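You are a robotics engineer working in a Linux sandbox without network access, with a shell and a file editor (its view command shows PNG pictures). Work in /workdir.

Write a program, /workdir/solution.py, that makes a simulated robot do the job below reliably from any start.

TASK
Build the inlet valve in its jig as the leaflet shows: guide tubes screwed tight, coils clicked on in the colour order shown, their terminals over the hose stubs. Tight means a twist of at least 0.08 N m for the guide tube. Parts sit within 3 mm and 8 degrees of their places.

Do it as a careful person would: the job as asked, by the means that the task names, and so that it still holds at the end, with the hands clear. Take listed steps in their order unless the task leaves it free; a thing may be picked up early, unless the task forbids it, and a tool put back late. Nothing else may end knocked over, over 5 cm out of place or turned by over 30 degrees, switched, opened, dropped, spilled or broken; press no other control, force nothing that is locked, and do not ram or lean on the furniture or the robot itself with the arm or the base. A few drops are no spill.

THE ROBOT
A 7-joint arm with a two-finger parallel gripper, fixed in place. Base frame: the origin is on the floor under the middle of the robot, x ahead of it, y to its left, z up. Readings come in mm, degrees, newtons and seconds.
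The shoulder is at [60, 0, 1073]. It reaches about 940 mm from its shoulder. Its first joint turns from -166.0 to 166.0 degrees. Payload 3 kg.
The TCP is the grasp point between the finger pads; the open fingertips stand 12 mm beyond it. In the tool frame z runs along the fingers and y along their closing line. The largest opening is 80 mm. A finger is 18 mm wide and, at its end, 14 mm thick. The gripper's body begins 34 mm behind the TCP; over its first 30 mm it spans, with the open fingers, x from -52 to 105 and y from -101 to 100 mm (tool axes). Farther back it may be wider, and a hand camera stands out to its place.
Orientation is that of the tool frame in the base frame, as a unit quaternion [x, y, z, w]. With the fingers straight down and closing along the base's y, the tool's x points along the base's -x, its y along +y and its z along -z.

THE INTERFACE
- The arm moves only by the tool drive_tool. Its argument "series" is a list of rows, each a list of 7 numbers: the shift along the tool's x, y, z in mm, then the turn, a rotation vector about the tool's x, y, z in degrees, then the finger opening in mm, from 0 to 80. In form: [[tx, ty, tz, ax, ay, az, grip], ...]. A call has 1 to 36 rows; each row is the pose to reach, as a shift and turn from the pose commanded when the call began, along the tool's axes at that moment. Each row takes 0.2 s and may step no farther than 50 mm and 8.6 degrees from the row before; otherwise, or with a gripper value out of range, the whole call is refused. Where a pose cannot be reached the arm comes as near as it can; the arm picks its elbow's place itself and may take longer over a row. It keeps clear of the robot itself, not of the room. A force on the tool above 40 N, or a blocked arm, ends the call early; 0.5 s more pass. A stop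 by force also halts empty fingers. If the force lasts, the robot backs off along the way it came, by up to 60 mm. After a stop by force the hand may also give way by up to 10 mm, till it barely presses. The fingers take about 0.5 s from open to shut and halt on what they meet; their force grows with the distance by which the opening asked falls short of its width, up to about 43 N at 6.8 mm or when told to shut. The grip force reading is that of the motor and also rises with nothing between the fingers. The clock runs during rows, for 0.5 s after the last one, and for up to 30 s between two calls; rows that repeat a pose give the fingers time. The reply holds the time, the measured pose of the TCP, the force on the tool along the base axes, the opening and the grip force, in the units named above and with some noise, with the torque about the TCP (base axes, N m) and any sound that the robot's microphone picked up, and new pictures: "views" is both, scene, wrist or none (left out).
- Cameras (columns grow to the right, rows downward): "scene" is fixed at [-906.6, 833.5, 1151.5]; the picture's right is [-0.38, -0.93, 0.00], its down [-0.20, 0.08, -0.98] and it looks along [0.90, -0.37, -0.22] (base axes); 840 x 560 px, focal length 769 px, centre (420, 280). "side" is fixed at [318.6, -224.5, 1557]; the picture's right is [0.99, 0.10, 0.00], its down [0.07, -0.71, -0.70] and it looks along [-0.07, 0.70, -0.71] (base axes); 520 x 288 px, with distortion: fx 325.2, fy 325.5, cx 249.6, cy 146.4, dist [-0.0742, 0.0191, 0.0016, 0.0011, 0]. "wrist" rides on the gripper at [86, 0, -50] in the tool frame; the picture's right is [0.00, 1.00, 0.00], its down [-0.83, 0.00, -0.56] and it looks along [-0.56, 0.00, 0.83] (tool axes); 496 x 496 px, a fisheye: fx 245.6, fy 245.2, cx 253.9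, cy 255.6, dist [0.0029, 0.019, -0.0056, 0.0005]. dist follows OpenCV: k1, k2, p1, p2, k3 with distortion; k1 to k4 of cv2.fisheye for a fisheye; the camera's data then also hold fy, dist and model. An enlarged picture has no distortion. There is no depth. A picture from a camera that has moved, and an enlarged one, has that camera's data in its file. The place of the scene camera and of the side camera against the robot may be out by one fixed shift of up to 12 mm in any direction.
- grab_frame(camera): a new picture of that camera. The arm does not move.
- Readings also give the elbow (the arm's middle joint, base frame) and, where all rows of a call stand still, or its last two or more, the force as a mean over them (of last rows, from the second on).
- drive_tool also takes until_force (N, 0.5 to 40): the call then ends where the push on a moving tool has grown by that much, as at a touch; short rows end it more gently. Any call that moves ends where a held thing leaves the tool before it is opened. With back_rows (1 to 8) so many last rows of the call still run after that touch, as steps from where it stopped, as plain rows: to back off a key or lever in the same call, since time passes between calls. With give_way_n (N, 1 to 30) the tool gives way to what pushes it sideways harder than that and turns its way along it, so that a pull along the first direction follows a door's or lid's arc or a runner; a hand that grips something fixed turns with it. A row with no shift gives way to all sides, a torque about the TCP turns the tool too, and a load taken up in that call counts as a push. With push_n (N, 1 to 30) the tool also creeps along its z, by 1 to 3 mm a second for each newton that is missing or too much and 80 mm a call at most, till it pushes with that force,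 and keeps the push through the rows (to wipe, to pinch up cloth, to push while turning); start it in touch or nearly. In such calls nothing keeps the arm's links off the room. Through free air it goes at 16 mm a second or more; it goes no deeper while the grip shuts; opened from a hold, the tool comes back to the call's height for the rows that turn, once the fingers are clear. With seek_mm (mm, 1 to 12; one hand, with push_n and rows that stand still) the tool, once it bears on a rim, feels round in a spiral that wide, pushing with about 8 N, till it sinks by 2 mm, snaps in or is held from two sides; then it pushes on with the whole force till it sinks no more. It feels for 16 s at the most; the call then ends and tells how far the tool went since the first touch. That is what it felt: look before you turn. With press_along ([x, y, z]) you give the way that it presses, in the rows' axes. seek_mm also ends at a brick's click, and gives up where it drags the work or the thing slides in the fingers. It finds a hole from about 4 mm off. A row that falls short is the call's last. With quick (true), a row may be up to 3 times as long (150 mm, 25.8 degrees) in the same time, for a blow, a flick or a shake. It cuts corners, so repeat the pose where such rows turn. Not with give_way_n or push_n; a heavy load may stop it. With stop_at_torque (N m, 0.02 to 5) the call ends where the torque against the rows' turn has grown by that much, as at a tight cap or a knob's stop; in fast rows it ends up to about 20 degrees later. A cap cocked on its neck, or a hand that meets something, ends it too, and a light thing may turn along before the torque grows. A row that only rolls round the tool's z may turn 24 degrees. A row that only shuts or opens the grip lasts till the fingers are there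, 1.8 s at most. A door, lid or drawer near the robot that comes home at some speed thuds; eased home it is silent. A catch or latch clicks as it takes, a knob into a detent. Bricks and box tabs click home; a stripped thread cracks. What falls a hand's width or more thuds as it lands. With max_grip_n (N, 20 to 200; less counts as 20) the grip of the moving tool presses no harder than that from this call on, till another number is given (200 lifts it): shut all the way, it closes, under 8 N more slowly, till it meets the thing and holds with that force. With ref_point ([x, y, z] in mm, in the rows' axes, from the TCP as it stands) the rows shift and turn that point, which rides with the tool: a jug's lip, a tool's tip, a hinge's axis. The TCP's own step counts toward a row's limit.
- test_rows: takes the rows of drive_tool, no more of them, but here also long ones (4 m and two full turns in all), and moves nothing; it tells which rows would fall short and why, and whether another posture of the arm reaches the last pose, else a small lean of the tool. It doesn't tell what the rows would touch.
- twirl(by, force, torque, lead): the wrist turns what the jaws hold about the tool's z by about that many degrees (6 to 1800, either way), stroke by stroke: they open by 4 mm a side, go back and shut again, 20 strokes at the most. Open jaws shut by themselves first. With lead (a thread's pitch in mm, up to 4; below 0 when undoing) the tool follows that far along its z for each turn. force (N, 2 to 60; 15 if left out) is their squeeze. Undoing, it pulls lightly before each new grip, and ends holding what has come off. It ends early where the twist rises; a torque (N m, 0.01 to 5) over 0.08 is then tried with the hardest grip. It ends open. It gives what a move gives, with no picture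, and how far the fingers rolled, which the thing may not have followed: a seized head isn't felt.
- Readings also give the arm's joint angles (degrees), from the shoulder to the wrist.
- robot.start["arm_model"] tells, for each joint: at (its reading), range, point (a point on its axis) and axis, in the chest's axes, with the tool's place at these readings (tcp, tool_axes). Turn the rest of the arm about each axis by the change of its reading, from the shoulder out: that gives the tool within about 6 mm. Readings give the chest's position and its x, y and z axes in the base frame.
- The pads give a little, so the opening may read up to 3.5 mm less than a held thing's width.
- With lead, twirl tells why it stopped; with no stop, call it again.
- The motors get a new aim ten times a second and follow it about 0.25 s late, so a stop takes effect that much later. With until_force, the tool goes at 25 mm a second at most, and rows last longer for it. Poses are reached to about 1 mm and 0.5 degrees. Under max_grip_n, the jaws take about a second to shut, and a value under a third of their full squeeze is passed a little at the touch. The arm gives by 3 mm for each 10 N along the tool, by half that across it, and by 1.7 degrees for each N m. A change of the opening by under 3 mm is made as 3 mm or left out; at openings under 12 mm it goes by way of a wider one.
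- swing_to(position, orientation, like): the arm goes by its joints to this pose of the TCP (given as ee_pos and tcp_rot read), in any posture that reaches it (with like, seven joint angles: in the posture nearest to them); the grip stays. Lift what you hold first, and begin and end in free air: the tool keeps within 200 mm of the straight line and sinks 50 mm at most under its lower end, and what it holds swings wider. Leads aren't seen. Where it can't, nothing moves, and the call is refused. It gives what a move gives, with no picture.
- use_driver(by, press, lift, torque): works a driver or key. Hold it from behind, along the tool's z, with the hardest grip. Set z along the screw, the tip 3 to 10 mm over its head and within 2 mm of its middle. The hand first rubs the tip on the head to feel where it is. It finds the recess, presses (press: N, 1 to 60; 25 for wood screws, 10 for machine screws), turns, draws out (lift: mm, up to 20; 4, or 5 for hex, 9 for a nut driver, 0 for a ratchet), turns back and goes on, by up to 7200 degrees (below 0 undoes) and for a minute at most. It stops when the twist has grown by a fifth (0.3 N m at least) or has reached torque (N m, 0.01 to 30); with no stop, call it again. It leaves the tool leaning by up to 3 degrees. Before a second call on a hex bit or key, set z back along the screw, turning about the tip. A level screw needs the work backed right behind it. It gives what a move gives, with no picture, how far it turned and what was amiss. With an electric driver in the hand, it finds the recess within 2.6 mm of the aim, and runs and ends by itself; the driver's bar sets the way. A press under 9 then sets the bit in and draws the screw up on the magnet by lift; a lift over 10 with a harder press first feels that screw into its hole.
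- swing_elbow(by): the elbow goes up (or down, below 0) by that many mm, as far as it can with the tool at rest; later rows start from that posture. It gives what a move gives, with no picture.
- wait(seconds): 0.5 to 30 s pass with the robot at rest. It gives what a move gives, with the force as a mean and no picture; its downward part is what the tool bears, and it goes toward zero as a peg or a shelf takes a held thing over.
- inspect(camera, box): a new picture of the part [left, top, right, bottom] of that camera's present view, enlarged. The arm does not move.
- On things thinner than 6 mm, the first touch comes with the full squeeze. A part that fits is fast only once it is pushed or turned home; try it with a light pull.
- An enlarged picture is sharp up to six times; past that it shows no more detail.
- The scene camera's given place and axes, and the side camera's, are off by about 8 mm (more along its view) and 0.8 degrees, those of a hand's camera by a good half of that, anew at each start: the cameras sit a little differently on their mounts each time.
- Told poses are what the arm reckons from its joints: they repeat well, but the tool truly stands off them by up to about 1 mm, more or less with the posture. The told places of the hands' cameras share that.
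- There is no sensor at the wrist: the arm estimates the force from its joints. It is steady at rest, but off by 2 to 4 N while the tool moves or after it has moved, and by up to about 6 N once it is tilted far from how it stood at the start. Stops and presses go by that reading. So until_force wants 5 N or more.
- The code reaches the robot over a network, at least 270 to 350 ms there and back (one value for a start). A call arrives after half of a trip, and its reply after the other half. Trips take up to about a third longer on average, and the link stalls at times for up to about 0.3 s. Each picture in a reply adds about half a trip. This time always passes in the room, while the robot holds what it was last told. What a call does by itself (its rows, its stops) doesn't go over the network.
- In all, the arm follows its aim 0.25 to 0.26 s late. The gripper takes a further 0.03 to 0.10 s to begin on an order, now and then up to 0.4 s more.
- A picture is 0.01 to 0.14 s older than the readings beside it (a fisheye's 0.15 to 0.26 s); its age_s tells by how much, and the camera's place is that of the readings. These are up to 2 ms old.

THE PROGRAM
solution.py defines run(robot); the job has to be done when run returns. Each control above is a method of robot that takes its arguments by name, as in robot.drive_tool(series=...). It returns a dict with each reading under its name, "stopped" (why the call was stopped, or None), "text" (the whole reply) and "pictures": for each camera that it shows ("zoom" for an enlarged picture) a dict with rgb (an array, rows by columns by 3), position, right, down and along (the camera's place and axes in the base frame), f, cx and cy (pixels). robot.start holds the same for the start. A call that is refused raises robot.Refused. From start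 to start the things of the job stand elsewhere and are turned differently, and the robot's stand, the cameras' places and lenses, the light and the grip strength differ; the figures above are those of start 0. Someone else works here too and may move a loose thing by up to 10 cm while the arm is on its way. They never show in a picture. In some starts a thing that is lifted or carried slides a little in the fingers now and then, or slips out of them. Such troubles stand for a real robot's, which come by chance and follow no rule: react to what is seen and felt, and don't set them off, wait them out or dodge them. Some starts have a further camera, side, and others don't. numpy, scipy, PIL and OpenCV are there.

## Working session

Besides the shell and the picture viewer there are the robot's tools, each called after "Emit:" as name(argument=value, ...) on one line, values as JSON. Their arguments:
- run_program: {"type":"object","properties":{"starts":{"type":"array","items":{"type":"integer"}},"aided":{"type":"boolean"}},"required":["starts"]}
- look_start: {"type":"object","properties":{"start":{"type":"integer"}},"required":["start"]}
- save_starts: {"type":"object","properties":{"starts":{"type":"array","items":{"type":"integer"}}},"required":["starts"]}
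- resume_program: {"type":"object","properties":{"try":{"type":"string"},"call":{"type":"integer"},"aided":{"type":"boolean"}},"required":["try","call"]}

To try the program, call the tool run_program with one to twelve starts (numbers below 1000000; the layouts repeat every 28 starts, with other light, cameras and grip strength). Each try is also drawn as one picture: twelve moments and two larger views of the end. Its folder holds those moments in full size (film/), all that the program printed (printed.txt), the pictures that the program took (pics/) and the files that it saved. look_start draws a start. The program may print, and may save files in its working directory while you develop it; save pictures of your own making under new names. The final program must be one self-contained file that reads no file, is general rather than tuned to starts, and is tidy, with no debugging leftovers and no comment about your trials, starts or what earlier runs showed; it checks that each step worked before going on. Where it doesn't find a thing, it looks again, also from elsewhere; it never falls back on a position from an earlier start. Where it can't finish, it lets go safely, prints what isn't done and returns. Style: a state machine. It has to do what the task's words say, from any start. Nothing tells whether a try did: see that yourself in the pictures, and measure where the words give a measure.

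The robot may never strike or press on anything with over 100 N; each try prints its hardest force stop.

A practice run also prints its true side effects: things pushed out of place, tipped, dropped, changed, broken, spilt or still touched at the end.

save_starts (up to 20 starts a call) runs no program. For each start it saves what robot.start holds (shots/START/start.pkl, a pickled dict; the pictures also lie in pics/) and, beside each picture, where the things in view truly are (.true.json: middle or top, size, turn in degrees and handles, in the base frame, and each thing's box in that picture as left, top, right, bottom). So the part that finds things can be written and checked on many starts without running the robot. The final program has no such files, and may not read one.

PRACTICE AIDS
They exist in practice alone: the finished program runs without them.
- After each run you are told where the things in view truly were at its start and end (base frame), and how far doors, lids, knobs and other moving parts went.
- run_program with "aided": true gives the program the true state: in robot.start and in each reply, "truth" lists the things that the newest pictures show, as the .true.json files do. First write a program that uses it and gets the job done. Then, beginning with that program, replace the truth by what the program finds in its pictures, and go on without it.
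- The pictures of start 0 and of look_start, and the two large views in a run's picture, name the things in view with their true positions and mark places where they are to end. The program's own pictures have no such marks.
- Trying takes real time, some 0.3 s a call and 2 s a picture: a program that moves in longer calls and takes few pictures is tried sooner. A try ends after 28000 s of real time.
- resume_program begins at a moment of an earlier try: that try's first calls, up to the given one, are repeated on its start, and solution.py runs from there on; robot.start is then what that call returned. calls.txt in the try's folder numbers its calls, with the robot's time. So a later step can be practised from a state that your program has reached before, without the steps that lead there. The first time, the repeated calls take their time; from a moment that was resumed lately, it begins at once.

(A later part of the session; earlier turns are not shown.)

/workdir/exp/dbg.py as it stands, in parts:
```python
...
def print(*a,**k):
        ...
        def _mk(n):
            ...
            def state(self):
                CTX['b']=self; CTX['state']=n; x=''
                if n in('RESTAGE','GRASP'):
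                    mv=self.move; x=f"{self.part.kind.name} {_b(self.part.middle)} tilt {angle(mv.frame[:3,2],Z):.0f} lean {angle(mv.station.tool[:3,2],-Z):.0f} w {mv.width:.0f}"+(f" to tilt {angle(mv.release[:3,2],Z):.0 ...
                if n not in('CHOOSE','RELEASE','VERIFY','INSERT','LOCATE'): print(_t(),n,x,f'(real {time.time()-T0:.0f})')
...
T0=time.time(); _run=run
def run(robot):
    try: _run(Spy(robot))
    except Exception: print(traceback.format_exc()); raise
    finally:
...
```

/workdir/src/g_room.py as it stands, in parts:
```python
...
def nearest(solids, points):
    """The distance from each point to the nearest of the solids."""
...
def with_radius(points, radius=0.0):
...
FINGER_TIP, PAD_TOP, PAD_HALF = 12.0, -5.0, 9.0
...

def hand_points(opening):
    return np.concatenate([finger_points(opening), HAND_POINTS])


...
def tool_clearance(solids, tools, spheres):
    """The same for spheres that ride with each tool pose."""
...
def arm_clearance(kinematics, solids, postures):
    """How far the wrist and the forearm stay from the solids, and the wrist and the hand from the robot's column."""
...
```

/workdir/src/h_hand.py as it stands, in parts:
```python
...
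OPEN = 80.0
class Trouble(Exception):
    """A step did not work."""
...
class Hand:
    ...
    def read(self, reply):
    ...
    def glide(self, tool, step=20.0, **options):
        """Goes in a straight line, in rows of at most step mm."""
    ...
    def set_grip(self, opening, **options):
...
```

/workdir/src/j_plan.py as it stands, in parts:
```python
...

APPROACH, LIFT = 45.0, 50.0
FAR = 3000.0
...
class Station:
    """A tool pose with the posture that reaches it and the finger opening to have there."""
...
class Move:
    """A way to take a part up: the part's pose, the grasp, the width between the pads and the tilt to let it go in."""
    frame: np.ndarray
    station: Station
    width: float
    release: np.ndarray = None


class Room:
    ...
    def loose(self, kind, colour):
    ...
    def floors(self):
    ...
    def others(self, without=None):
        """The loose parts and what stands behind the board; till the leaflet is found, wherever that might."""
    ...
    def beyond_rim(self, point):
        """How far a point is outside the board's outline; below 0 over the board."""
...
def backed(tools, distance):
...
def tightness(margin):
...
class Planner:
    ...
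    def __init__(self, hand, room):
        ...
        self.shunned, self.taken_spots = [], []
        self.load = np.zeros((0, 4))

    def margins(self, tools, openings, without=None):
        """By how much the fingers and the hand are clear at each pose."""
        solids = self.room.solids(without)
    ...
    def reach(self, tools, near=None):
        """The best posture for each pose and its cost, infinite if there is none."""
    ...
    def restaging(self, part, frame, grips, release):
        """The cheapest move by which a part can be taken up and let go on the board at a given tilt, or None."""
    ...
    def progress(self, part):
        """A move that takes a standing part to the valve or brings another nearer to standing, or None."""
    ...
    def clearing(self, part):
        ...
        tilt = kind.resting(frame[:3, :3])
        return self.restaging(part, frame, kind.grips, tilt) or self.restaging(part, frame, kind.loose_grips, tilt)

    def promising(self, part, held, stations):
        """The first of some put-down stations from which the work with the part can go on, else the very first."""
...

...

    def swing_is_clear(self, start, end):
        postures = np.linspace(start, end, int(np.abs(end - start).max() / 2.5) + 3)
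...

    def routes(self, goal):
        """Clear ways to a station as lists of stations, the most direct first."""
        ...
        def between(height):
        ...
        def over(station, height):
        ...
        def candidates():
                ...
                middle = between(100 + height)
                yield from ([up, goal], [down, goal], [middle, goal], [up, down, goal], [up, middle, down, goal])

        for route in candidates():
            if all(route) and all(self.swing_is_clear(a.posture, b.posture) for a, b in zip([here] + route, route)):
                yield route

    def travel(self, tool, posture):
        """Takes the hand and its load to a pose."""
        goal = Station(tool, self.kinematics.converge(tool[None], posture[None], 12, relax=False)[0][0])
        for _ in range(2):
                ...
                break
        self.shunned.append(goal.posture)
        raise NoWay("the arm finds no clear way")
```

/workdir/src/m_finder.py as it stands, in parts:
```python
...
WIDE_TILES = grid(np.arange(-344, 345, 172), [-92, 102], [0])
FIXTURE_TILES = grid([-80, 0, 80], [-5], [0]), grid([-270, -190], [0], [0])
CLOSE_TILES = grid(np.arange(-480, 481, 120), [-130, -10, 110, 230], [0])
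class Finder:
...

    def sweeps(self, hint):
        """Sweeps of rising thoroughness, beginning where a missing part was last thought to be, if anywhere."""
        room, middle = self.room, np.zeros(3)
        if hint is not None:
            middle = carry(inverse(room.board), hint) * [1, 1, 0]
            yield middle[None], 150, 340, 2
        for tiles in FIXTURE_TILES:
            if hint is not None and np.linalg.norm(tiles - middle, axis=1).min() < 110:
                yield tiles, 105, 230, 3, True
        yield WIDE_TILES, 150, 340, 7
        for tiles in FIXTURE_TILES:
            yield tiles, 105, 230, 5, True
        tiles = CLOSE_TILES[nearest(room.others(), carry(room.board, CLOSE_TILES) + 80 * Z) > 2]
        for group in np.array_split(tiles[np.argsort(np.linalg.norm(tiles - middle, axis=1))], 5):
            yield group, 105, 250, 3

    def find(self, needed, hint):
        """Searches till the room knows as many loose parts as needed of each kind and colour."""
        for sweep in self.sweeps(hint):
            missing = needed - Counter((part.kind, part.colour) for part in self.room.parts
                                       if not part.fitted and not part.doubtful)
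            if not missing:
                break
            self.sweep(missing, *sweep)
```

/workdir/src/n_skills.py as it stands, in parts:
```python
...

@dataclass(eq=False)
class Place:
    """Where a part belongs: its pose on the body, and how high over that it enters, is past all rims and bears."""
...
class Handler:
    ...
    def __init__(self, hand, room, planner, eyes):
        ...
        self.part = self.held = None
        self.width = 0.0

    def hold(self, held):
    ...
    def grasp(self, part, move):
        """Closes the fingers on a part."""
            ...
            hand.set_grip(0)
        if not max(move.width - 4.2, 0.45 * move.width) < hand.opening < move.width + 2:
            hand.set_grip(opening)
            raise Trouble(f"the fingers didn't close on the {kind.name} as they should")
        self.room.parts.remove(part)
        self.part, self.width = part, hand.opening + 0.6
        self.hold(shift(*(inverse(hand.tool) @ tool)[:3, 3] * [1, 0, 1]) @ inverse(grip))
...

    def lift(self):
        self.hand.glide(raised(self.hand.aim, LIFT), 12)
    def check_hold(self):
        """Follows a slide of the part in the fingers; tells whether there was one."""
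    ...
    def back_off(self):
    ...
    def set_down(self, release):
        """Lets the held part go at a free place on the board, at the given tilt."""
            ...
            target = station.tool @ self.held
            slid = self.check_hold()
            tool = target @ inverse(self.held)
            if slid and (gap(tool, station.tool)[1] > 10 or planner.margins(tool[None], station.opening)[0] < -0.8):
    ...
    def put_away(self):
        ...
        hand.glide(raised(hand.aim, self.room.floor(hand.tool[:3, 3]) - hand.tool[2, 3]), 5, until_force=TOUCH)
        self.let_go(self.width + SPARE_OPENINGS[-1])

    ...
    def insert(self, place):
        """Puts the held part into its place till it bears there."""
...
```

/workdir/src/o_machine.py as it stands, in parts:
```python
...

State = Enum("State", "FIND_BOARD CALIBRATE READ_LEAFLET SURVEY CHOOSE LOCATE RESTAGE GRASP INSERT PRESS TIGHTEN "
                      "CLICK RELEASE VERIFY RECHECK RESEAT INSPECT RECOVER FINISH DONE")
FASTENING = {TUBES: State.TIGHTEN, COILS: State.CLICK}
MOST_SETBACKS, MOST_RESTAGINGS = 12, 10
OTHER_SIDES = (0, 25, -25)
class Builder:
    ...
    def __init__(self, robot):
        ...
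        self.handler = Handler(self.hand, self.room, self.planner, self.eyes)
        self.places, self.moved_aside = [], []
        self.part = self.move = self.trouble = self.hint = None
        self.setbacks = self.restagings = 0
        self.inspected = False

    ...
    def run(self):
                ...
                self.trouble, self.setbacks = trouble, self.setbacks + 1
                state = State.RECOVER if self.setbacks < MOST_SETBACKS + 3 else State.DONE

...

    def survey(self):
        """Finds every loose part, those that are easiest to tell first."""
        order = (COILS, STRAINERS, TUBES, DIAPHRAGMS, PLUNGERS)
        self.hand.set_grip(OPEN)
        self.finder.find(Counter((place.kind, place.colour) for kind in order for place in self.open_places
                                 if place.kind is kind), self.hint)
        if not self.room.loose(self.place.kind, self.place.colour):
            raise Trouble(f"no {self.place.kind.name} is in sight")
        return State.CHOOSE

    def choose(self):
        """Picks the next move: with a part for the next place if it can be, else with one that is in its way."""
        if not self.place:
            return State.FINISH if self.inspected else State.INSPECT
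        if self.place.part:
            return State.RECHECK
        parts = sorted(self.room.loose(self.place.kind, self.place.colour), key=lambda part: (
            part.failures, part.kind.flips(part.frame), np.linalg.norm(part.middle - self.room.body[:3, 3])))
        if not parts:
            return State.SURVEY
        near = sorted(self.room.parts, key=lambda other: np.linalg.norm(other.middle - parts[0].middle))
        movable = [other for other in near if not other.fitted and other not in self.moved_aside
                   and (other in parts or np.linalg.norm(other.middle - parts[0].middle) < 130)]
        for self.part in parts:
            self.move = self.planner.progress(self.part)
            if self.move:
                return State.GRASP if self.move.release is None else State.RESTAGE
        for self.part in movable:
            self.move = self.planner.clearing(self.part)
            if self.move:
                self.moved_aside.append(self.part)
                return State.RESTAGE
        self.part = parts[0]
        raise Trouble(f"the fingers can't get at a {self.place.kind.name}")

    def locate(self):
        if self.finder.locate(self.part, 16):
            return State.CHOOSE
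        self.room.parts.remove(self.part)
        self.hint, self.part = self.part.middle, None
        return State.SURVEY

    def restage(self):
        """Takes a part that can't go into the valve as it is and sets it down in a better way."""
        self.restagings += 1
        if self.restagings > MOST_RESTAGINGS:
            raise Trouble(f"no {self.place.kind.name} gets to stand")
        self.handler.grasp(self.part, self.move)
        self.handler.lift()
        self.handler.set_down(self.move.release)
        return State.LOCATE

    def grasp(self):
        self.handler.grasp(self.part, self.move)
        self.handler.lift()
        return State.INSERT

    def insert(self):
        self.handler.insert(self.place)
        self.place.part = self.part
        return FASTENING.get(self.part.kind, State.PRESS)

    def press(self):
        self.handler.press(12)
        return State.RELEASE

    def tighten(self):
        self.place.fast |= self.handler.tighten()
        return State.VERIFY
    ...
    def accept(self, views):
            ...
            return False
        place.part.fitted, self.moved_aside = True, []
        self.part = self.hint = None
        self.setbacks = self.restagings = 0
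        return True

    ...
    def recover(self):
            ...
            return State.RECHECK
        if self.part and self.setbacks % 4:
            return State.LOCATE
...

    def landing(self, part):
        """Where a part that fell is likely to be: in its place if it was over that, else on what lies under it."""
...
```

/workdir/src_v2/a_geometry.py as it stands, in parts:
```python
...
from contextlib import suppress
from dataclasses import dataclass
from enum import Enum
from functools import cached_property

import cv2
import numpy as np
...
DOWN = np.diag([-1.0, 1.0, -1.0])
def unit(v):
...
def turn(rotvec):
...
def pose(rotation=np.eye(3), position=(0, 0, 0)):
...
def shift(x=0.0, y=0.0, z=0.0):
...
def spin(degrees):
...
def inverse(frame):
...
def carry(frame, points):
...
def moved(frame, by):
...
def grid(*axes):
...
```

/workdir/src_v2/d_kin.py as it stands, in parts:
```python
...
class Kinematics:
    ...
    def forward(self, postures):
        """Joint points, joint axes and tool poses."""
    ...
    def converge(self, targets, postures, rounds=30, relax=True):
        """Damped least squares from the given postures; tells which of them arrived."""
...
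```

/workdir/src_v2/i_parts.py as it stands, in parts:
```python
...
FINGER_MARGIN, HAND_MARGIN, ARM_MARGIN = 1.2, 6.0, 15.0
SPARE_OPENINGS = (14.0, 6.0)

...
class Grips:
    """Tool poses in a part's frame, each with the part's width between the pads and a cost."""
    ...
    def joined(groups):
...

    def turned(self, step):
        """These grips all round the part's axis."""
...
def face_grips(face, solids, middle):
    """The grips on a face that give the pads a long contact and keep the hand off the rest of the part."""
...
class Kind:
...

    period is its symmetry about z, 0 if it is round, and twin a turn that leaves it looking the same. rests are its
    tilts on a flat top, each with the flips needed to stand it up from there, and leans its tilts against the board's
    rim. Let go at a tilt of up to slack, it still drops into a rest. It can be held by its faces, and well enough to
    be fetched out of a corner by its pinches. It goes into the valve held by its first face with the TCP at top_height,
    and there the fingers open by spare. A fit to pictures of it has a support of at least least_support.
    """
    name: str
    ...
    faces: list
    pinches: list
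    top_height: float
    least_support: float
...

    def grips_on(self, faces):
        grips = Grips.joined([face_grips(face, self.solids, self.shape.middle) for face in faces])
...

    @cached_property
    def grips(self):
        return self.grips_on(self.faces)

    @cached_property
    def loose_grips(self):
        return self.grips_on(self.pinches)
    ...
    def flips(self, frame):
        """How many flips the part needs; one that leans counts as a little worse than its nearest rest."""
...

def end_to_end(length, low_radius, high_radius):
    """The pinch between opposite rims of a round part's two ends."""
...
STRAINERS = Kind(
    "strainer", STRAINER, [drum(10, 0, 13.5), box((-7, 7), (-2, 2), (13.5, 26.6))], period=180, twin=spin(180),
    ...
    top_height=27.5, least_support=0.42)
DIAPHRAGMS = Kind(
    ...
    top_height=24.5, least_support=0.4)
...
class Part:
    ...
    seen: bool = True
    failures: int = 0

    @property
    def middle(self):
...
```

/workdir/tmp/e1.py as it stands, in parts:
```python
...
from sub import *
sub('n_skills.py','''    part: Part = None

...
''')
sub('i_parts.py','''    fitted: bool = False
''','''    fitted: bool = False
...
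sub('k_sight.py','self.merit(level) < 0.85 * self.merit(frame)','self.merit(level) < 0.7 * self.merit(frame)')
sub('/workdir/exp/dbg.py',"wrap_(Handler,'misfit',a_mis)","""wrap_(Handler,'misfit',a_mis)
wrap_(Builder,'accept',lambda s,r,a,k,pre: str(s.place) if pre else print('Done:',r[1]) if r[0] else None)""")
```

View /workdir/tmp/a.png

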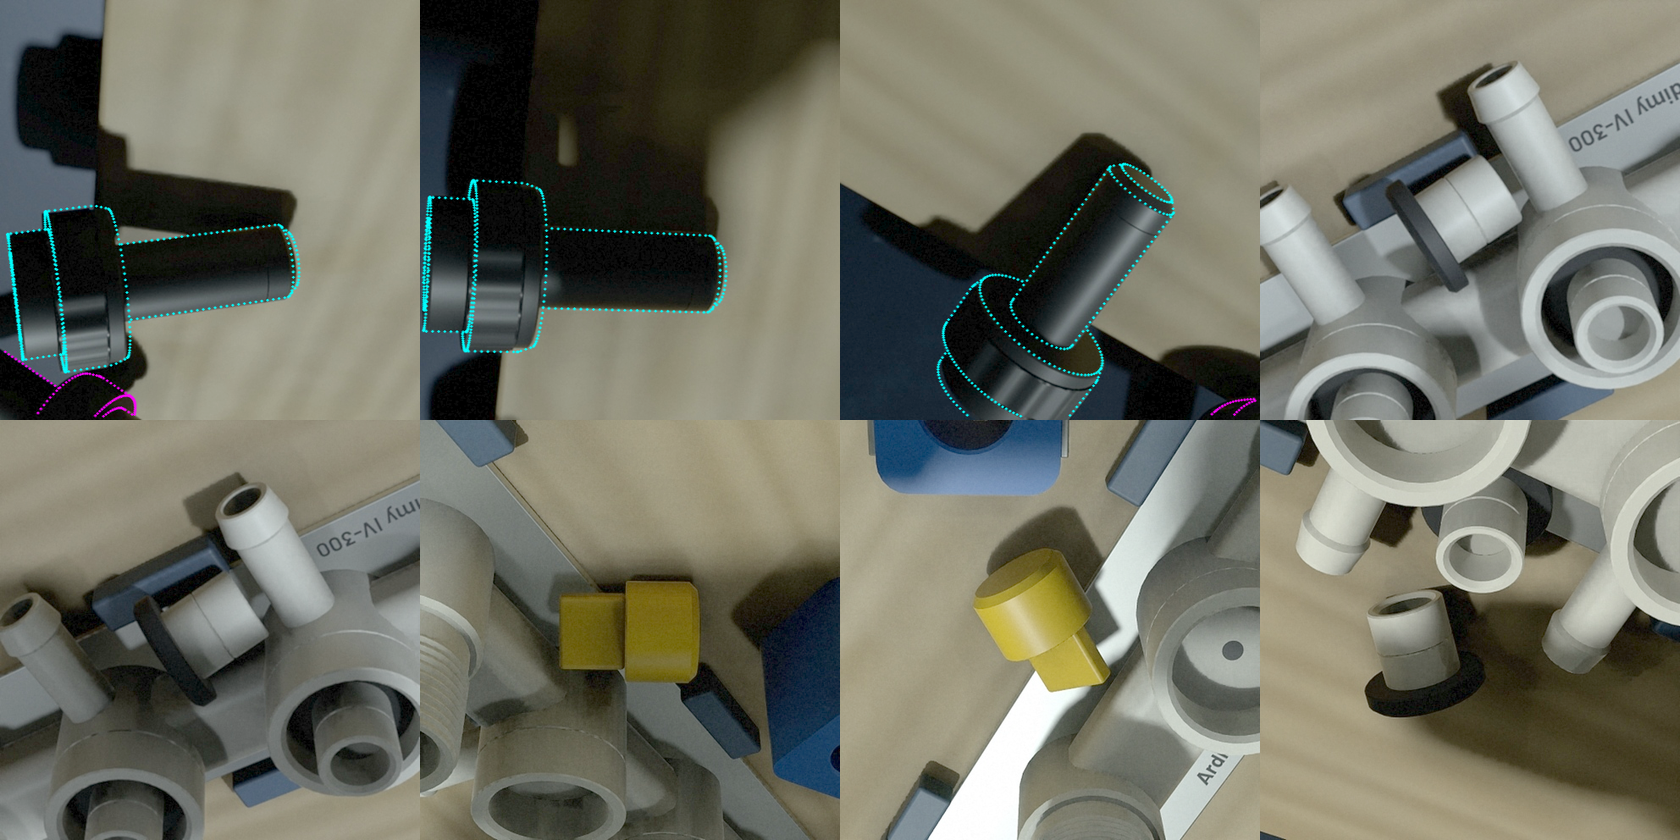

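```bash
cd /workdir && export OMP_NUM_THREADS=1 OPENBLAS_NUM_THREADS=1 && cat > tmp/ed.py <<'E'
import sys,re; sys.path.insert(0,'/workdir/tmp')
from sub import *
# ---- general pinches instead of hand-made ones
sub('i_parts.py','SPARE_OPENINGS = (14.0, 6.0)','SPARE_OPENINGS = (14.0, 6.0, 3.0)')
sub('i_parts.py','''@dataclass(eq=False)
class Kind:''','''def pinches(shape, frame):
    """The grips from above on any bit of a part at a pose that may just do to fetch it out of a corner."""
    points, groups = shape.points[::len(shape.points) // 500 + 1] - shape.middle, []
    places = grid(np.arange(-24, 25, 2), [0], np.arange(-32, 5, 2))
    for yaw, lean, roll in grid(range(0, 180, 10), (-40, -20, 0, 20, 40), (-20, 0, 20)):
        rotation = frame[:3, :3].T @ turn(Z * yaw) @ DOWN @ turn(Y * lean) @ turn(X * roll)
        x, y, z = (points @ rotation).T
        depth = np.minimum(PAD_HALF - np.abs(x - places[:, :1]), FINGER_TIP - z + places[:, 2:])
        keep = ((depth > 2.5).sum(1) > 5) & (z.min() - places[:, 2] > -26)
        depth, at = depth[keep], places[keep]
        reaches, slopes, contacts = [], 0, []
        for way in (y, -y):
            reaches.append(np.where(depth > 0, way, -99).max(1))
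            inner = np.where(depth > 2.5, way, -99).max(1)
            slopes = slopes + reaches[-1] - inner
            touching = (depth > 0) & (way > inner[:, None] - 0.7)
            contacts.append(touching @ np.c_[x, z] / touching.sum(1)[:, None])
        widths = sum(reaches)
        askew = np.linalg.norm(contacts[0] - contacts[1], axis=1) / (widths + 4)
        costs = 1.5 * slopes + 4 * askew + 0.03 * np.linalg.norm(sum(contacts), axis=1) + 8 / depth.max(1)
        tools = np.tile(pose(rotation), (len(at), 1, 1))
        tools[:, :3, 3] = shape.middle + (at + np.outer(reaches[0] - widths / 2, Y)) @ rotation.T
        groups.append(Grips(tools, widths.round(), costs)[(widths > 3) & (slopes < 2) & (askew < 0.6)])
    return Grips.joined(groups)


@dataclass(eq=False)
class Kind:''')
sub('i_parts.py','''    def turned(self, step):''','''    def both_ways(self):
        """These grips, also with the hand turned half round."""
        return Grips.joined([self, Grips(self.tools @ spin(180), self.widths, self.costs)])

    def turned(self, step):''')
between('i_parts.py','    def grips_on(self','    @cached_property\n    def top_grips','''    @cached_property
    def grips(self):
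        grips = Grips.joined([face_grips(face, self.solids, self.shape.middle) for face in self.faces])
        return grips.both_ways() if self.period else grips.turned(15)

''')
sub('i_parts.py','    pinches: list\n','')
between('i_parts.py','    period is its symmetry','    """\n    name','''    period is its symmetry about z, 0 if it is round, and twin a turn that leaves it looking the same. rests are its
    tilts on a flat top, each with the flips needed to stand it up from there, and leans its tilts against the board's
    rim. Let go at a tilt of up to slack, it still drops into a rest. It can be held by its faces; it goes into the
    valve held by the first of them with the TCP at top_height, and there the fingers open by spare. A fit to pictures
    of it has a support of at least least_support.
''')
between('i_parts.py','def end_to_end','TAB =','')
s=open('/workdir/src/i_parts.py').read()
s=re.sub(r'    pinches=\[.*\],\n','',s); s=re.sub(r' pinches=\[.*\],\n','\n',s); open('/workdir/src/i_parts.py','w').write(s)
sub('j_plan.py','''    """A way to take a part up: the part's pose, the grasp, the width between the pads and the tilt to let it go in."""
    frame: np.ndarray
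    station: Station
    width: float
    release: np.ndarray = None
''','''    """A way to move a part from its pose, beginning at a station.

    It is gripped at a width, firmly or by a mere pinch, and set down at the tilt release if it isn't to go into the
    valve; or it is dragged by a stroke.
    """
    frame: np.ndarray
    station: Station
    width: float = 0.0
    release: np.ndarray = None
    firm: bool = True
    stroke: np.ndarray = None
''')
between('j_plan.py','''        return self.restaging(part, frame, kind.grips, tilt) or''','    def promising','''        if move := self.restaging(part, frame, kind.grips, tilt):
            return move
        grips, solids = pinches(kind.shape, frame), self.room.solids(part)
        grips = Grips.joined([grips[:0]] + [
            same[tool_clearance(solids, frame @ same.tools, pad_corners(width + SPARE_OPENINGS[-1])) > FINGER_MARGIN]
            for width in np.unique(grips.widths) for same in [grips[grips.widths == width]]])
        move = self.restaging(part, frame, grips.both_ways(), tilt)
        return move and replace(move, firm=False)

    def dragging(self, part):
        """A stroke of the shut fingertips over a part toward the open, each time along another way, or None."""
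        room, points = self.room, carry(part.frame, part.kind.shape.hull)
        things, strokes = room.things(part), turn(np.arange(0, 360, 30)[:, None] * Z) @ X * DRAG
        merits = [sum(nearest(things + room.floors(), points + share * stroke + 3 * Z).min() for share in (0.2, 0.5, 1))
                  + nearest(things, part.middle + stroke) / 4 - max(room.beyond_rim(part.middle + stroke), 0) / 10
                  for stroke in strokes]
        top = points[points[:, 2] > points[:, 2].max() - 1].mean(0)
        choices = grid(range(0, 360, 15), (-20, 0, 20), (-5, 0, 5), (-10, 0, 10))
        tools = np.array([pose(turn(Z * yaw) @ DOWN @ turn(Y * lean), top) @ shift(x, y, -FINGER_TIP)
                          for yaw, lean, x, y in choices])
        for stroke in strokes[np.roll(np.argsort(merits)[::-1][:4], -part.drags)]:
            ways = (backed(tools, APPROACH / 2), *(shift(*share * stroke) @ tools for share in (0, 0.3, 0.6, 1)))
            costs = tightness(np.min([self.margins(way, 0.0, part) for way in ways], 0) + 1)
            costs += np.abs(choices[:, 1:]) @ [0.03, 0.1, 0.05]
            best = np.argsort(costs)[:60]
            postures, efforts = self.reach(tools[best])
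            k = (costs[best] + efforts).argmin()
            if np.isfinite(costs[best[k]] + efforts[k]):
                return Move(part.frame, Station(tools[best[k]], postures[k], 0.0), stroke=stroke)
        return None

''')
sub('j_plan.py','APPROACH, LIFT = 45.0, 50.0','APPROACH, LIFT, DRAG = 45.0, 50.0, 35.0')
sub('a_geometry.py','import dataclass','import dataclass, replace')
sub('g_room.py','''def hand_points(''','''def pad_corners(opening):
    return with_radius(grid([-PAD_HALF, 0, PAD_HALF], np.outer([-1, 1], opening / 2 + np.array([0, 7, 14])).ravel(),
                            [0, FINGER_TIP]))


def hand_points(''')
sub('i_parts.py','    failures: int = 0\n','    failures: int = 0\n    drags: int = 0\n')
# ---- routes
between('j_plan.py','    def swing_is_clear','    def routes','''    def swings(self, start, end):
        """The stations at which to break a way by the joints so that no swing strays far, or None if it isn't clear."""
        postures = np.linspace(start.posture, end.posture, int(np.abs(end.posture - start.posture).max() / 2.5) + 3)
        tools = self.kinematics.forward(postures)[2]
        solids, spheres = self.room.solids(), np.concatenate([hand_points(self.hand.opening), self.load])
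        margins = np.minimum(tool_clearance(solids, tools, spheres), arm_clearance(self.kinematics, solids, postures))
        way = tools[:, :3, 3]
        from_ends = np.linalg.norm(way[:, None] - way[[0, -1]], axis=2)
        if (margins < np.minimum((margins[[0, -1]] - 2 + 0.15 * from_ends).min(1), 25)).any():
            return None
        stray = np.linalg.norm(np.cross(way - way[0], unit(way[-1] - way[0])), axis=1).max()
        if stray < 150 and way[:, 2].min() > way[[0, -1], 2].min() - 35:
            return [end]
        return [Station(tools[k], postures[k]) for k in np.arange(1, 4) * len(tools) // 4] + [end]

''')
between('j_plan.py','''        for route in candidates():''','    def travel','''        for route in filter(all, candidates()):
            legs = list(takewhile(bool, map(self.swings, [here] + route, route)))
            if len(legs) == len(route):
                yield sum(legs, [])

''')
sub('j_plan.py','''[up, down, goal], [up, middle, down, goal])
''','''[up, down, goal], [up, middle, down, goal])
            up, down = over(here, 60), over(goal, 60)
            for _ in range(80):
                posture = np.clip(self.chance.normal((here.posture + goal.posture) / 2, 25), self.kinematics.low + 5,
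                                  self.kinematics.high - 5)
                aside = Station(self.kinematics.forward(posture)[2][0], posture)
                if 150 < aside.tool[2, 3] - self.room.board[2, 3] < 450:
                    yield list(filter(None, (up, aside, down, goal)))
''')
sub('j_plan.py','''        self.load = np.zeros((0, 4))

    def margins''','''        self.load = np.zeros((0, 4))
        self.chance = np.random.default_rng(0)

    def margins''')
sub('j_plan.py','self.shunned.append(goal.posture)','self.shunned.append(posture)')
sub('a_geometry.py','from functools import cached_property\n','from functools import cached_property\nfrom itertools import takewhile\n')
# ---- handling
sub('n_skills.py','''        self.width = 0.0
''','''        self.width, self.firm = 0.0, True
''')
sub('n_skills.py','''        if not max(move.width - 4.2, 0.45 * move.width) < hand.opening < move.width + 2:
''','''        if not (max(move.width - 4.2, 0.45 * move.width) if move.firm else 1.5) < hand.opening < move.width + 2:
''')
sub('n_skills.py','self.part, self.width = part, hand.opening + 0.6','self.part, self.width, self.firm = part, hand.opening + 0.6, move.firm')
sub('n_skills.py','            slid = self.check_hold()\n','            slid = self.firm and self.check_hold()\n')
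sub('n_skills.py','''    def lift(self):''','''    def drag(self, part, move):
        """Sets the shut fingertips on a part and draws it along."""
        hand, tool = self.hand, move.station.tool
        part.drags += 1
        hand.set_grip(0)
        self.planner.travel(backed(tool, APPROACH), move.station.posture)
        hand.glide(backed(tool, 7), 5, until_force=10)
        if not hand.stopped:
            hand.glide(backed(tool, -3), 1, until_force=5)
            hand.glide(moved(hand.aim, move.stroke - 1.5 * Z), 2, until_force=12)
        part.frame = moved(part.frame, 0.6 * (hand.tool - tool)[:3, 3] * [1, 1, 0])
        self.back_off()
        hand.set_grip(OPEN)

    def lift(self):''')
sub('n_skills.py','self.width + SPARE_OPENINGS[-1]','self.width + 6')
# ---- finding
between('m_finder.py','    def sweeps(self, hint)',None,'''    def sweeps(self, hint):
        """Sweeps over the board, beginning where a missing part was last thought to be, if anywhere."""
        if hint is not None:
            middle = carry(inverse(self.room.board), hint) * [1, 1, 0]
            yield middle[None], 150, 340, 2
            yield from ((tiles, 105, 230, 3, True) for tiles in FIXTURE_TILES
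                        if np.linalg.norm(tiles - middle, axis=1).min() < 110)
        yield WIDE_TILES, 150, 340, 7
        yield from ((tiles, 105, 230, 5, True) for tiles in FIXTURE_TILES)

    def close_sweeps(self, hint):
        """Sweeps from close by over the board and the table round it."""
        places = carry(self.room.board, CLOSE_TILES)
        order = np.argsort(np.linalg.norm(places - (self.room.board[:3, 3] if hint is None else hint), axis=1))
        for group in np.array_split(order[nearest(self.room.others(), places[order] + 80 * Z) > 2], 5):
            yield CLOSE_TILES[group], 105, 250, 3

    def find(self, needed, sweeps):
        """Searches till the room knows as many loose parts as needed of each kind and colour."""
        for sweep in sweeps:
            missing = needed - Counter((part.kind, part.colour) for part in self.room.parts
                                       if not part.fitted and not part.doubtful)
            if not missing:
                break
            self.sweep(missing, *sweep)

    def review(self, point):
        """Looks at the loose parts round a point once more and forgets those that are gone."""
        for part in list(self.room.parts):
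            if not part.fitted and np.linalg.norm(part.middle - point) < 100 and not self.locate(part, 16):
                self.room.parts.remove(part)


''')
between('o_machine.py','    def survey(self)','    def locate(self)','''    def survey(self):
        """Finds every loose part, those that are easiest to tell first, and at any rate one for the next place."""
        finder, sort = self.finder, (self.place.kind, self.place.colour)
        self.hand.set_grip(OPEN)
        if self.hint is not None:
            finder.review(self.hint)
        finder.find(Counter((place.kind, place.colour) for kind in (COILS, STRAINERS, TUBES, DIAPHRAGMS, PLUNGERS)
                            for place in self.open_places if place.kind is kind), finder.sweeps(self.hint))
        finder.find(Counter([sort]), finder.close_sweeps(self.hint))
        if not self.room.loose(*sort):
            self.setbacks += MOST_SETBACKS // 3
            raise Trouble(f"no {self.place.kind.name} is in sight")
        return State.CHOOSE

    def choose(self):
        """Picks the next move: one that gets a part on toward the next place, else one that makes room for that."""
        if not self.place:
            return State.FINISH if self.inspected else State.INSPECT
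        if self.place.part:
            return State.RECHECK
        parts = sorted(self.room.loose(self.place.kind, self.place.colour), key=lambda part: (
            part.failures, part.kind.flips(part.frame), np.linalg.norm(part.middle - self.room.body[:3, 3])))
        if not parts:
            return State.SURVEY
        if self.plan(self.planner.progress, parts):
            return State.GRASP if self.move.release is None else State.RESTAGE
        near = sorted(self.room.parts, key=lambda other: np.linalg.norm(other.middle - parts[0].middle))
        if self.plan(self.planner.clearing, [other for other in near if not other.fitted and not other.cleared and (
                other in parts or np.linalg.norm(other.middle - parts[0].middle) < 110)]):
            return State.CLEAR
        if self.plan(self.planner.dragging, parts):
            return State.DRAG
        self.part = parts[0]
        raise Trouble(f"the fingers can't get at a {self.place.kind.name}")

    def plan(self, planning, parts):
        """Takes the first of some parts for which there is a move; tells whether there was one."""
        for self.part in parts:
            self.move = planning(self.part)
            if self.move:
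                return True
        return False

''')
between('o_machine.py','    def restage(self)','    def grasp(self)','''    def restage(self):
        """Takes a part that can't go into the valve as it is and sets it down in a better way."""
        self.count_shift()
        self.handler.grasp(self.part, self.move)
        self.handler.lift()
        self.handler.set_down(self.move.release)
        return State.LOCATE

    def clear(self):
        """Takes a part that is hemmed in, or in the way, to a free place."""
        state = self.restage()
        self.part.cleared = True
        return state

    def drag(self):
        self.count_shift()
        self.handler.drag(self.part, self.move)
        return State.LOCATE

    def count_shift(self):
        self.shifts += 1
        if self.shifts > MOST_SHIFTS:
            self.shifts, self.setbacks = 0, self.setbacks + MOST_SETBACKS // 3
            raise Trouble(f"no {self.place.kind.name} gets to stand")

''')
sub('o_machine.py','LOCATE RESTAGE GRASP INSERT PRESS TIGHTEN "\n                      "CLICK','LOCATE RESTAGE CLEAR DRAG GRASP INSERT "\n                      "PRESS TIGHTEN CLICK')
sub('o_machine.py','MOST_SETBACKS, MOST_RESTAGINGS = 12, 10','MOST_SETBACKS, MOST_SHIFTS = 15, 12')
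sub('o_machine.py','        self.places, self.moved_aside = [], []\n','        self.places = []\n')
sub('o_machine.py','''        self.setbacks = self.restagings = 0
        self.inspected''','''        self.setbacks = self.shifts = 0
        self.inspected''')
sub('o_machine.py','''        place.part.fitted, self.moved_aside = True, []
        self.part = self.hint = None
        self.setbacks = self.restagings = 0
''','''        place.part.fitted, self.part, self.hint, self.setbacks, self.shifts = True, None, None, 0, 0
        self.start_afresh()
''')
between('o_machine.py','''        if self.part and self.setbacks % 4:''','    def landing','''        if self.part and self.setbacks % 3:
            return State.LOCATE
        self.hint, self.part = self.part.middle if self.part else self.hint, None
        return State.FIND_BOARD

    def start_afresh(self):
        self.planner.shunned.clear()
        for part in self.room.parts:
            part.cleared = False

''')
sub('o_machine.py','''self.part.middle if self.part else self.hint, None
''','''self.part.middle if self.part else self.hint, None
        if self.setbacks % 2 == 0:
            self.start_afresh()
''')
sub('o_machine.py','state = State.RECOVER if self.setbacks < MOST_SETBACKS + 3 else State.DONE','state = State.RECOVER if self.setbacks < 2 * MOST_SETBACKS else State.DONE')
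sub('i_parts.py','    failures: int = 0\n','    cleared: bool = False\n    failures: int = 0\n')
sub('/workdir/exp/dbg.py',"if n in('RESTAGE','GRASP'):","if time.time()-T0>3300: raise SystemExit\n                if n in('RESTAGE','GRASP','DRAG'):")
sub('/workdir/exp/dbg.py',"""if mv.release is not None else '')""","""if mv.release is not None else '')+('' if mv.firm else ' PINCH')+f" open {mv.station.opening:.0f}"+(f" stroke {mv.stroke@self.room.board[:3,:3]}" if mv.stroke is not None else '')""")
sub('/workdir/exp/dbg.py',"    except Exception: print(","    except SystemExit: EVENTS.append('Not done: TIMEOUT')\n    except Exception: print(")
E
python3 tmp/ed.py; sed -n '/^STRAINERS/,/^class Part/p' src/i_parts.py; cat > tmp/p2.py <<'E'
import sys; sys.path.insert(0,'/workdir/tools')
from lg import *
def desc(mv,room):
    if not mv: return None
    T=inverse(room.board)@mv.station.tool
    return dict(p=T[:3,3].round(1),z=T[:3,2].round(2),y=T[:3,1].round(2),w=mv.width,o=mv.station.opening,firm=mv.firm,stroke=None if mv.stroke is None else (mv.stroke@room.board[:3,:3]).round())
for st,n,F in ((62,98,None),(68,86,None),(71,112,shift(48,-24,2.2))):
    e,room,hand,pl=planner_at(st,n); part=room.current
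    if F is not None: part.frame=room.board@F
    for f in (pl.progress,pl.clearing,pl.dragging):
        t=time.time(); mv=f(part); print(st,f.__name__,desc(mv,room),round(time.time()-t,1))
e,room,hand,pl=planner_at(69,286); part=room.current
mv=pl.progress(part); hand.opening=hand.grip=mv.station.opening
T=backed(mv.station.tool,APPROACH); goal = Station(T, pl.kinematics.converge(T[None], mv.station.posture[None], 12, relax=False)[0][0])
t=time.time(); print([len(r) for r in pl.routes(goal)],time.time()-t)
E
python3 tmp/p2.py
```

```text
STRAINERS = Kind(
    "strainer", STRAINER, [drum(10, 0, 13.5), box((-7, 7), (-2, 2), (13.5, 26.6))], period=180, twin=spin(180),
    rests=[(0, 0 * Y), (1, 90 * Y), (1, -90 * X)], slack=15, faces=[TAB, BASKET, Face(X, 20.0, BASKET.points)],
    top_height=27.5, least_support=0.42)
DIAPHRAGMS = Kind(
    "diaphragm", DIAPHRAGM, [drum(12, 0, 3.5), drum(7.45, 3.5, 19)], period=0,
    rests=[(0, 0 * Y), (1, 106.4 * Y), (2, 180 * Y)], leans=(40, 65, 130), slack=32, faces=[CUP],
    top_height=24.5, least_support=0.4)
PLUNGERS = Kind(
    "plunger", PLUNGER, [drum(5, 0, 28)], period=0, twin=shift(z=28) @ pose(turn(Y * 180)),
    rests=[(0, 0 * Y), (1, 90 * Y)], leans=(55,), slack=0, faces=[PIN],
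    top_height=24.0, least_support=0.47)
TUBES = Kind(
    "guide tube", TUBE, [drum(12, 0, 7.7), drum(15.3, 7.7, 19.5), drum(7.3, 19.5, 54.4)], period=0,
    rests=[(0, 0 * Y), (1, 102.5 * Y)], leans=(79, 126), slack=6, faces=[STEM],
    top_height=42.0, least_support=0.32)
COILS = Kind(
    "coil", COIL, [box((-15.25, 15.25), (-15.25, 15.25), (0, 31)), box((-16.5, 16.5), (-9, 9), (1, 30)),
                   box((-10, 10), (-20.5, -15), (16.5, 29.2)), box((-5.5, 5.5), (-29.6, -20), (19.6, 26.3))],
    period=360, rests=[(0, 0 * Y), (1, -90 * X), (1, 53 * X), (2, 90 * Y), (2, -90 * Y), (2, 180 * Y)], slack=15,
    faces=[YOKE, ENDS],
    top_height=29.0, least_support=0.37, spare=3.0)


@dataclass(eq=False)
class Part:
62 progress None 0.6
62 clearing {'p': array([ -1.7, -31.7,  36.2]), 'z': array([ 0., -0., -1.]), 'y': array([-0.98, -0.18,  0.  ]), 'w': np.float64(4.0), 'o': np.float64(18.0), 'firm': False, 'stroke': None} 3.5
62 dragging {'p': array([ -2.6, -23.1,  41.5]), 'z': array([ 0.,  0., -1.]), 'y': array([-0.86, -0.5 ,  0.  ]), 'w': 0.0, 'o': 0.0, 'firm': True, 'stroke': array([  0., -35.,   0.])} 1.3
68 progress None 1.2
68 clearing {'p': array([-41.5,  39.7,  20. ]), 'z': array([ 0.,  0., -1.]), 'y': array([ 0.98,  0.17, -0.  ]), 'w': np.float64(23.0), 'o': np.float64(37.0), 'firm': False, 'stroke': None} 2.6
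68 dragging {'p': array([-40.6,  34.6,  31.5]), 'z': array([ 0.,  0., -1.]), 'y': array([ 0.97, -0.26,  0.  ]), 'w': 0.0, 'o': 0.0, 'firm': True, 'stroke': array([ 0., 35.,  0.])} 1.1
71 progress None 0.0
71 clearing None 3.9
71 dragging {'p': array([ 48.1, -24.8,  32.9]), 'z': array([ 0.,  0., -1.]), 'y': array([0.87, 0.5 , 0.  ]), 'w': 0.0, 'o': 0.0, 'firm': True, 'stroke': array([-18., -30.,   0.])} 1.2
[6, 7, 4, 7, 4, 4, 4, 7, 4, 4, 4, 4, 4, 4, 7, 4, 4, 4, 4, 4, 4, 4, 10, 4, 4, 7, 4] 2.3279006481170654
```

```bash
cd /workdir && ls && wc -l src/* && cat tools/mk.sh && cat exp/dbg.py && cat exp/e13.py
```

```text
__pycache__
exp
pics
runs
shots
solution.py
src
src_v2
start0
tmp
tools
   100 src/a_geometry.py
    93 src/b_shapes.py
   272 src/c_vision.py
    79 src/d_kin.py
    47 src/e_models.py
   111 src/f_scene.py
   114 src/g_room.py
   131 src/h_hand.py
   236 src/i_parts.py
   394 src/j_plan.py
   228 src/k_sight.py
   141 src/l_eyes.py
    86 src/m_finder.py
   253 src/n_skills.py
   281 src/o_machine.py
  2566 total
#!/bin/bash
# mk.sh upto-letter extra files...
cd /workdir; up=$1; shift
{ for f in src/*.py; do b=$(basename $f); [[ "${b:0:1}" > "$up" ]] || cat $f; done; cat "$@" </dev/null; } > solution.py
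python3 -m py_compile solution.py && wc -l solution.py


# ------------------------------------------------------------------ development logging
import resource,pickle,time,traceback,sys,builtins
np.set_printoptions(precision=2,suppress=True,linewidth=170)
LOG=[]; CTX={'state':'','b':None}; _out=open('log.txt','w'); EVENTS=[]
def print(*a,**k):
    builtins.print(*a,**k,file=_out,flush=True)
    s=str(a[0])
    if s.split(':')[0] in State.__members__ or s.startswith('Not done'): EVENTS.append(s[:70])
def _t():
    b=CTX['b']; return f"[{b.hand.reply['t']:.0f}]" if b else ''
def _b(p): return carry(inverse(CTX['b'].room.board),p).round(1)
def _things(r):
    t=r.get('truth') or []
    return t['things'] if isinstance(t,dict) else t
TRUE={}
_look=Hand.look
def look(self,point,radius):
    v=_look(self,point,radius); b=CTX['b']
    names=[f.name for f in traceback.extract_stack()[:-1]]
    LOG.append(dict(tag=CTX['state']+':'+'/'.join(n for n in names[-5:] if n not in ('look','w','views','<genexpr>','run','state')),T=self.tool,rgb=cv2.imencode('.jpg',v.rgb,[1,97])[1],told=v.told,f=v.focal[0],c=v.centre,opening=self.opening,point=np.array(point),t=self.reply['t'],truth=TRUE.get('last'),
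        corr=self.correction,posture=self.posture,body=b.room.body,board=b.room.board,leaflet=b.room.leaflet,parts=[(p.kind.name,p.frame,p.fitted,p is b.part) for p in b.room.parts],held=(b.handler.part.kind.name,b.handler.held,None) if b.handler.part else None))
    return v
Hand.look=look
def wrap_(cls,name,after):
    f=getattr(cls,name)
    def w(self,*a,**k):
        pre=after(self,None,a,k,True); r=f(self,*a,**k); after(self,(r,pre),a,k,False); return r
    setattr(cls,name,w)
def _read(self,reply,_f=Hand.read):
    _f(self,reply)
    if CTX['b'] and (reply['stopped'] or reply.get('heard')): print('     ',_t(),'stop:',reply['stopped'],'| heard',reply.get('heard'),'F',np.array(reply['ft_force']),'at',_b(self.tool[:3,3]),'open',self.opening,{k:v for k,v in reply.items() if k in('fingers rolled','strokes')})
Hand.read=_read
def a_loc(s,r,a,k,pre):
    p=a[0]
    if pre: return p.middle
    print('   locate',p.colour or '',p.kind.name,_b(r[1]),'->',r[0],_b(p.middle) if r[0] else '','tilt',round(angle(p.frame[:3,2],Z)),'sup',CTX.pop('sups',None),f'#{len(LOG)}')
wrap_(Finder,'locate',a_loc)
wrap_(Recogniser,'locate',lambda s,r,a,k,pre: None if pre else CTX.setdefault('sups',[]).append(round(float(r[0][1]),2)))
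wrap_(Finder,'sweep',lambda s,r,a,k,pre: print('  sweep',len(a[1]),a[1][0],a[5:],[(kd.name,c,n) for (kd,c),n in a[0].items()]) if pre else None)
_refit=refit
def refit(kind,frame,views):
    F=_refit(kind,frame,views); print('   refit',len(views),F[:3,3]-frame[:3,3],round(gap(F,frame)[1],1),np.array([support(kind.shape,F,[v]) for v in views]),f'#{len(LOG)}'); return F
_rih=refit_in_hand
def refit_in_hand(shape,frame,tool,views):
    F=_rih(shape,frame,tool,views); D=inverse(tool)@F@inverse(frame)@tool
    print('   in hand',round(D[2,3],1),round(rotvec(D[:3,:3])[1],1),'sup',round(support(shape,F,views),2),'open',CTX['b'].hand.opening,f'#{len(LOG)}'); return F
wrap_(Handler,'check_hold',lambda s,r,a,k,pre: None if pre or not r[0] else (print('   SLID'),EVENTS.append('slid')))
def a_body(s,r,a,k,pre):
    if pre: return s.room.body
    d=inverse(r[1])@s.room.body; print('   body',d[:3,3],round(heading(d[:3,0]),2),round(support(BODY,s.room.body,a[0]),2),len(a[0]),f'#{len(LOG)}')
wrap_(Handler,'measure_body',a_body)
wrap_(Eyes,'centre_camera',lambda s,r,a,k,pre: s.hand.camera if pre else print('   centred by',(s.hand.camera-r[1])[:3,3]))
def a_ins(s,r,a,k,pre):
    if pre: return
    d=inverse(s.room.body@a[0].frame)@s.hand.tool@s.held; print('   inserted',d[:3,3],'F',s.hand.reply['ft_force'])
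wrap_(Handler,'insert',a_ins)
def a_press(s,r,a,k,pre):
    if not pre: print('   pressed',a[0],(inverse(s.room.body)@s.hand.tool@s.held)[:3,3],s.hand.sounds)
wrap_(Handler,'press',a_press)
wrap_(Hand,'feel',lambda s,r,a,k,pre: (print('   FEEL from',_b(s.tool[:3,3])),CTX.__setitem__('feels',CTX.get('feels',0)+1)) if pre else print('   FEEL to',_b(s.tool[:3,3])))
def a_mis(s,r,a,k,pre):
    if pre: return
    p=a[0].part; d=inverse(s.room.body@a[0].frame)@p.frame; print('   misfit',np.round(r[0],1),d[:3,3],rotvec(d[:3,:3]).round(1),len(a[1]),'sup',round(support(p.kind.shape,p.frame,a[1]),2),'credit',round(Recogniser(p,a[1],s.room).credit(p.frame),2))
wrap_(Handler,'misfit',a_mis)
wrap_(Builder,'accept',lambda s,r,a,k,pre: str(s.place) if pre else print('Done:',r[1]) if r[0] else None)
wrap_(Hand,'swing',lambda s,r,a,k,pre: None if pre or r[0] else print('   swing refused'))
for _s in State:
    if _s is not State.DONE:
        def _mk(n):
            f=getattr(Builder,n.lower())
            def state(self):
                CTX['b']=self; CTX['state']=n; x=''
                if time.time()-T0>3300: raise SystemExit
                if n in('RESTAGE','GRASP','DRAG'):
                    mv=self.move; x=f"{self.part.kind.name} {_b(self.part.middle)} tilt {angle(mv.frame[:3,2],Z):.0f} lean {angle(mv.station.tool[:3,2],-Z):.0f} w {mv.width:.0f}"+(f" to tilt {angle(mv.release[:3,2],Z):.0f}" if mv.release is not None else '')+('' if mv.firm else ' PINCH')+f" open {mv.station.opening:.0f}"+(f" stroke {mv.stroke@self.room.board[:3,:3]}" if mv.stroke is not None else '')
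                if n not in('CHOOSE','RELEASE','VERIFY','INSERT','LOCATE'): print(_t(),n,x,f'(real {time.time()-T0:.0f})')
                return f(self)
            setattr(Builder,n.lower(),state)
        _mk(_s.name)
class Spy:
    def __init__(s,r): s.r=r
    def __getattr__(s,n): return getattr(s.r,n)
    def inspect(s,**k):
        r=s.r.inspect(**k); TRUE['last']=_things(r); return r
T0=time.time(); _run=run
def run(robot):
    try: _run(Spy(robot))
    except SystemExit: EVENTS.append('Not done: TIMEOUT')
    except Exception: print(traceback.format_exc()); raise
    finally:
        pickle.dump(LOG,open('log.pkl','wb'))
        ev=[e for e in EVENTS if not e.startswith('Not done')]; nd=[e for e in EVENTS if e.startswith('Not done')]
        builtins.print('real',round(time.time()-T0),'cpu',round(time.process_time()),'MB',resource.getrusage(0).ru_maxrss//1024,'pics',len(LOG),'feels',CTX.get('feels',0),'not done',len(nd),nd[:1],ev.count('D'),[e for e in ev if e!='D' and 'slipped' not in e][:6],len(ev))

# deliberate drops near the body
_hover=Handler.hover; DROPPED=set(); RNG=np.random.default_rng(int(time.time()*1000)%100000)
def hover(self,place):
    if id(place) in DROPPED or RNG.random()>0.6: DROPPED.add(id(place)); return _hover(self,place)
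    DROPPED.add(id(place)); frame=_hover(self,place); hand=self.hand; T=hand.aim
    a=RNG.uniform(0,2*np.pi); r=RNG.uniform(8,70); d=self.room.body[:3,:3]@np.array([r*np.cos(a),0.6*r*np.sin(a),0])
    hand.glide(moved(T,d*(1+15/r)+Z*12)); v=hand.aim[:3,:3].T@unit(-d)*12
    print('   DROP',place,'at',_b(hand.tool[:3,3]+unit(-d)*15)); EVENTS.append('D')
    hand.read(hand.robot.drive_tool(series=[[*(v*k).tolist(),0,0,0,float(self.width+8 if k>0 else 0)] for k in (1,2,3)])); hand.aim=hand.tool
    hand.set_grip(0); raise Trouble('no drop?')
Handler.hover=hover
def _tr(self,_f=Builder.locate):
    r=self.hand.robot.grab_frame(camera='scene')
    print('     truth',[(t['name'],_b(t['centre']).round().tolist()) for t in _things(r) if self.part.kind.name in t['name'] and abs(_b(t['centre'])[0])<250 and abs(_b(t['centre'])[1])<120]) if isinstance(self.trouble,Dropped) and self.setbacks==1 else None
    return _f(self)
Builder.locate=_tr
```

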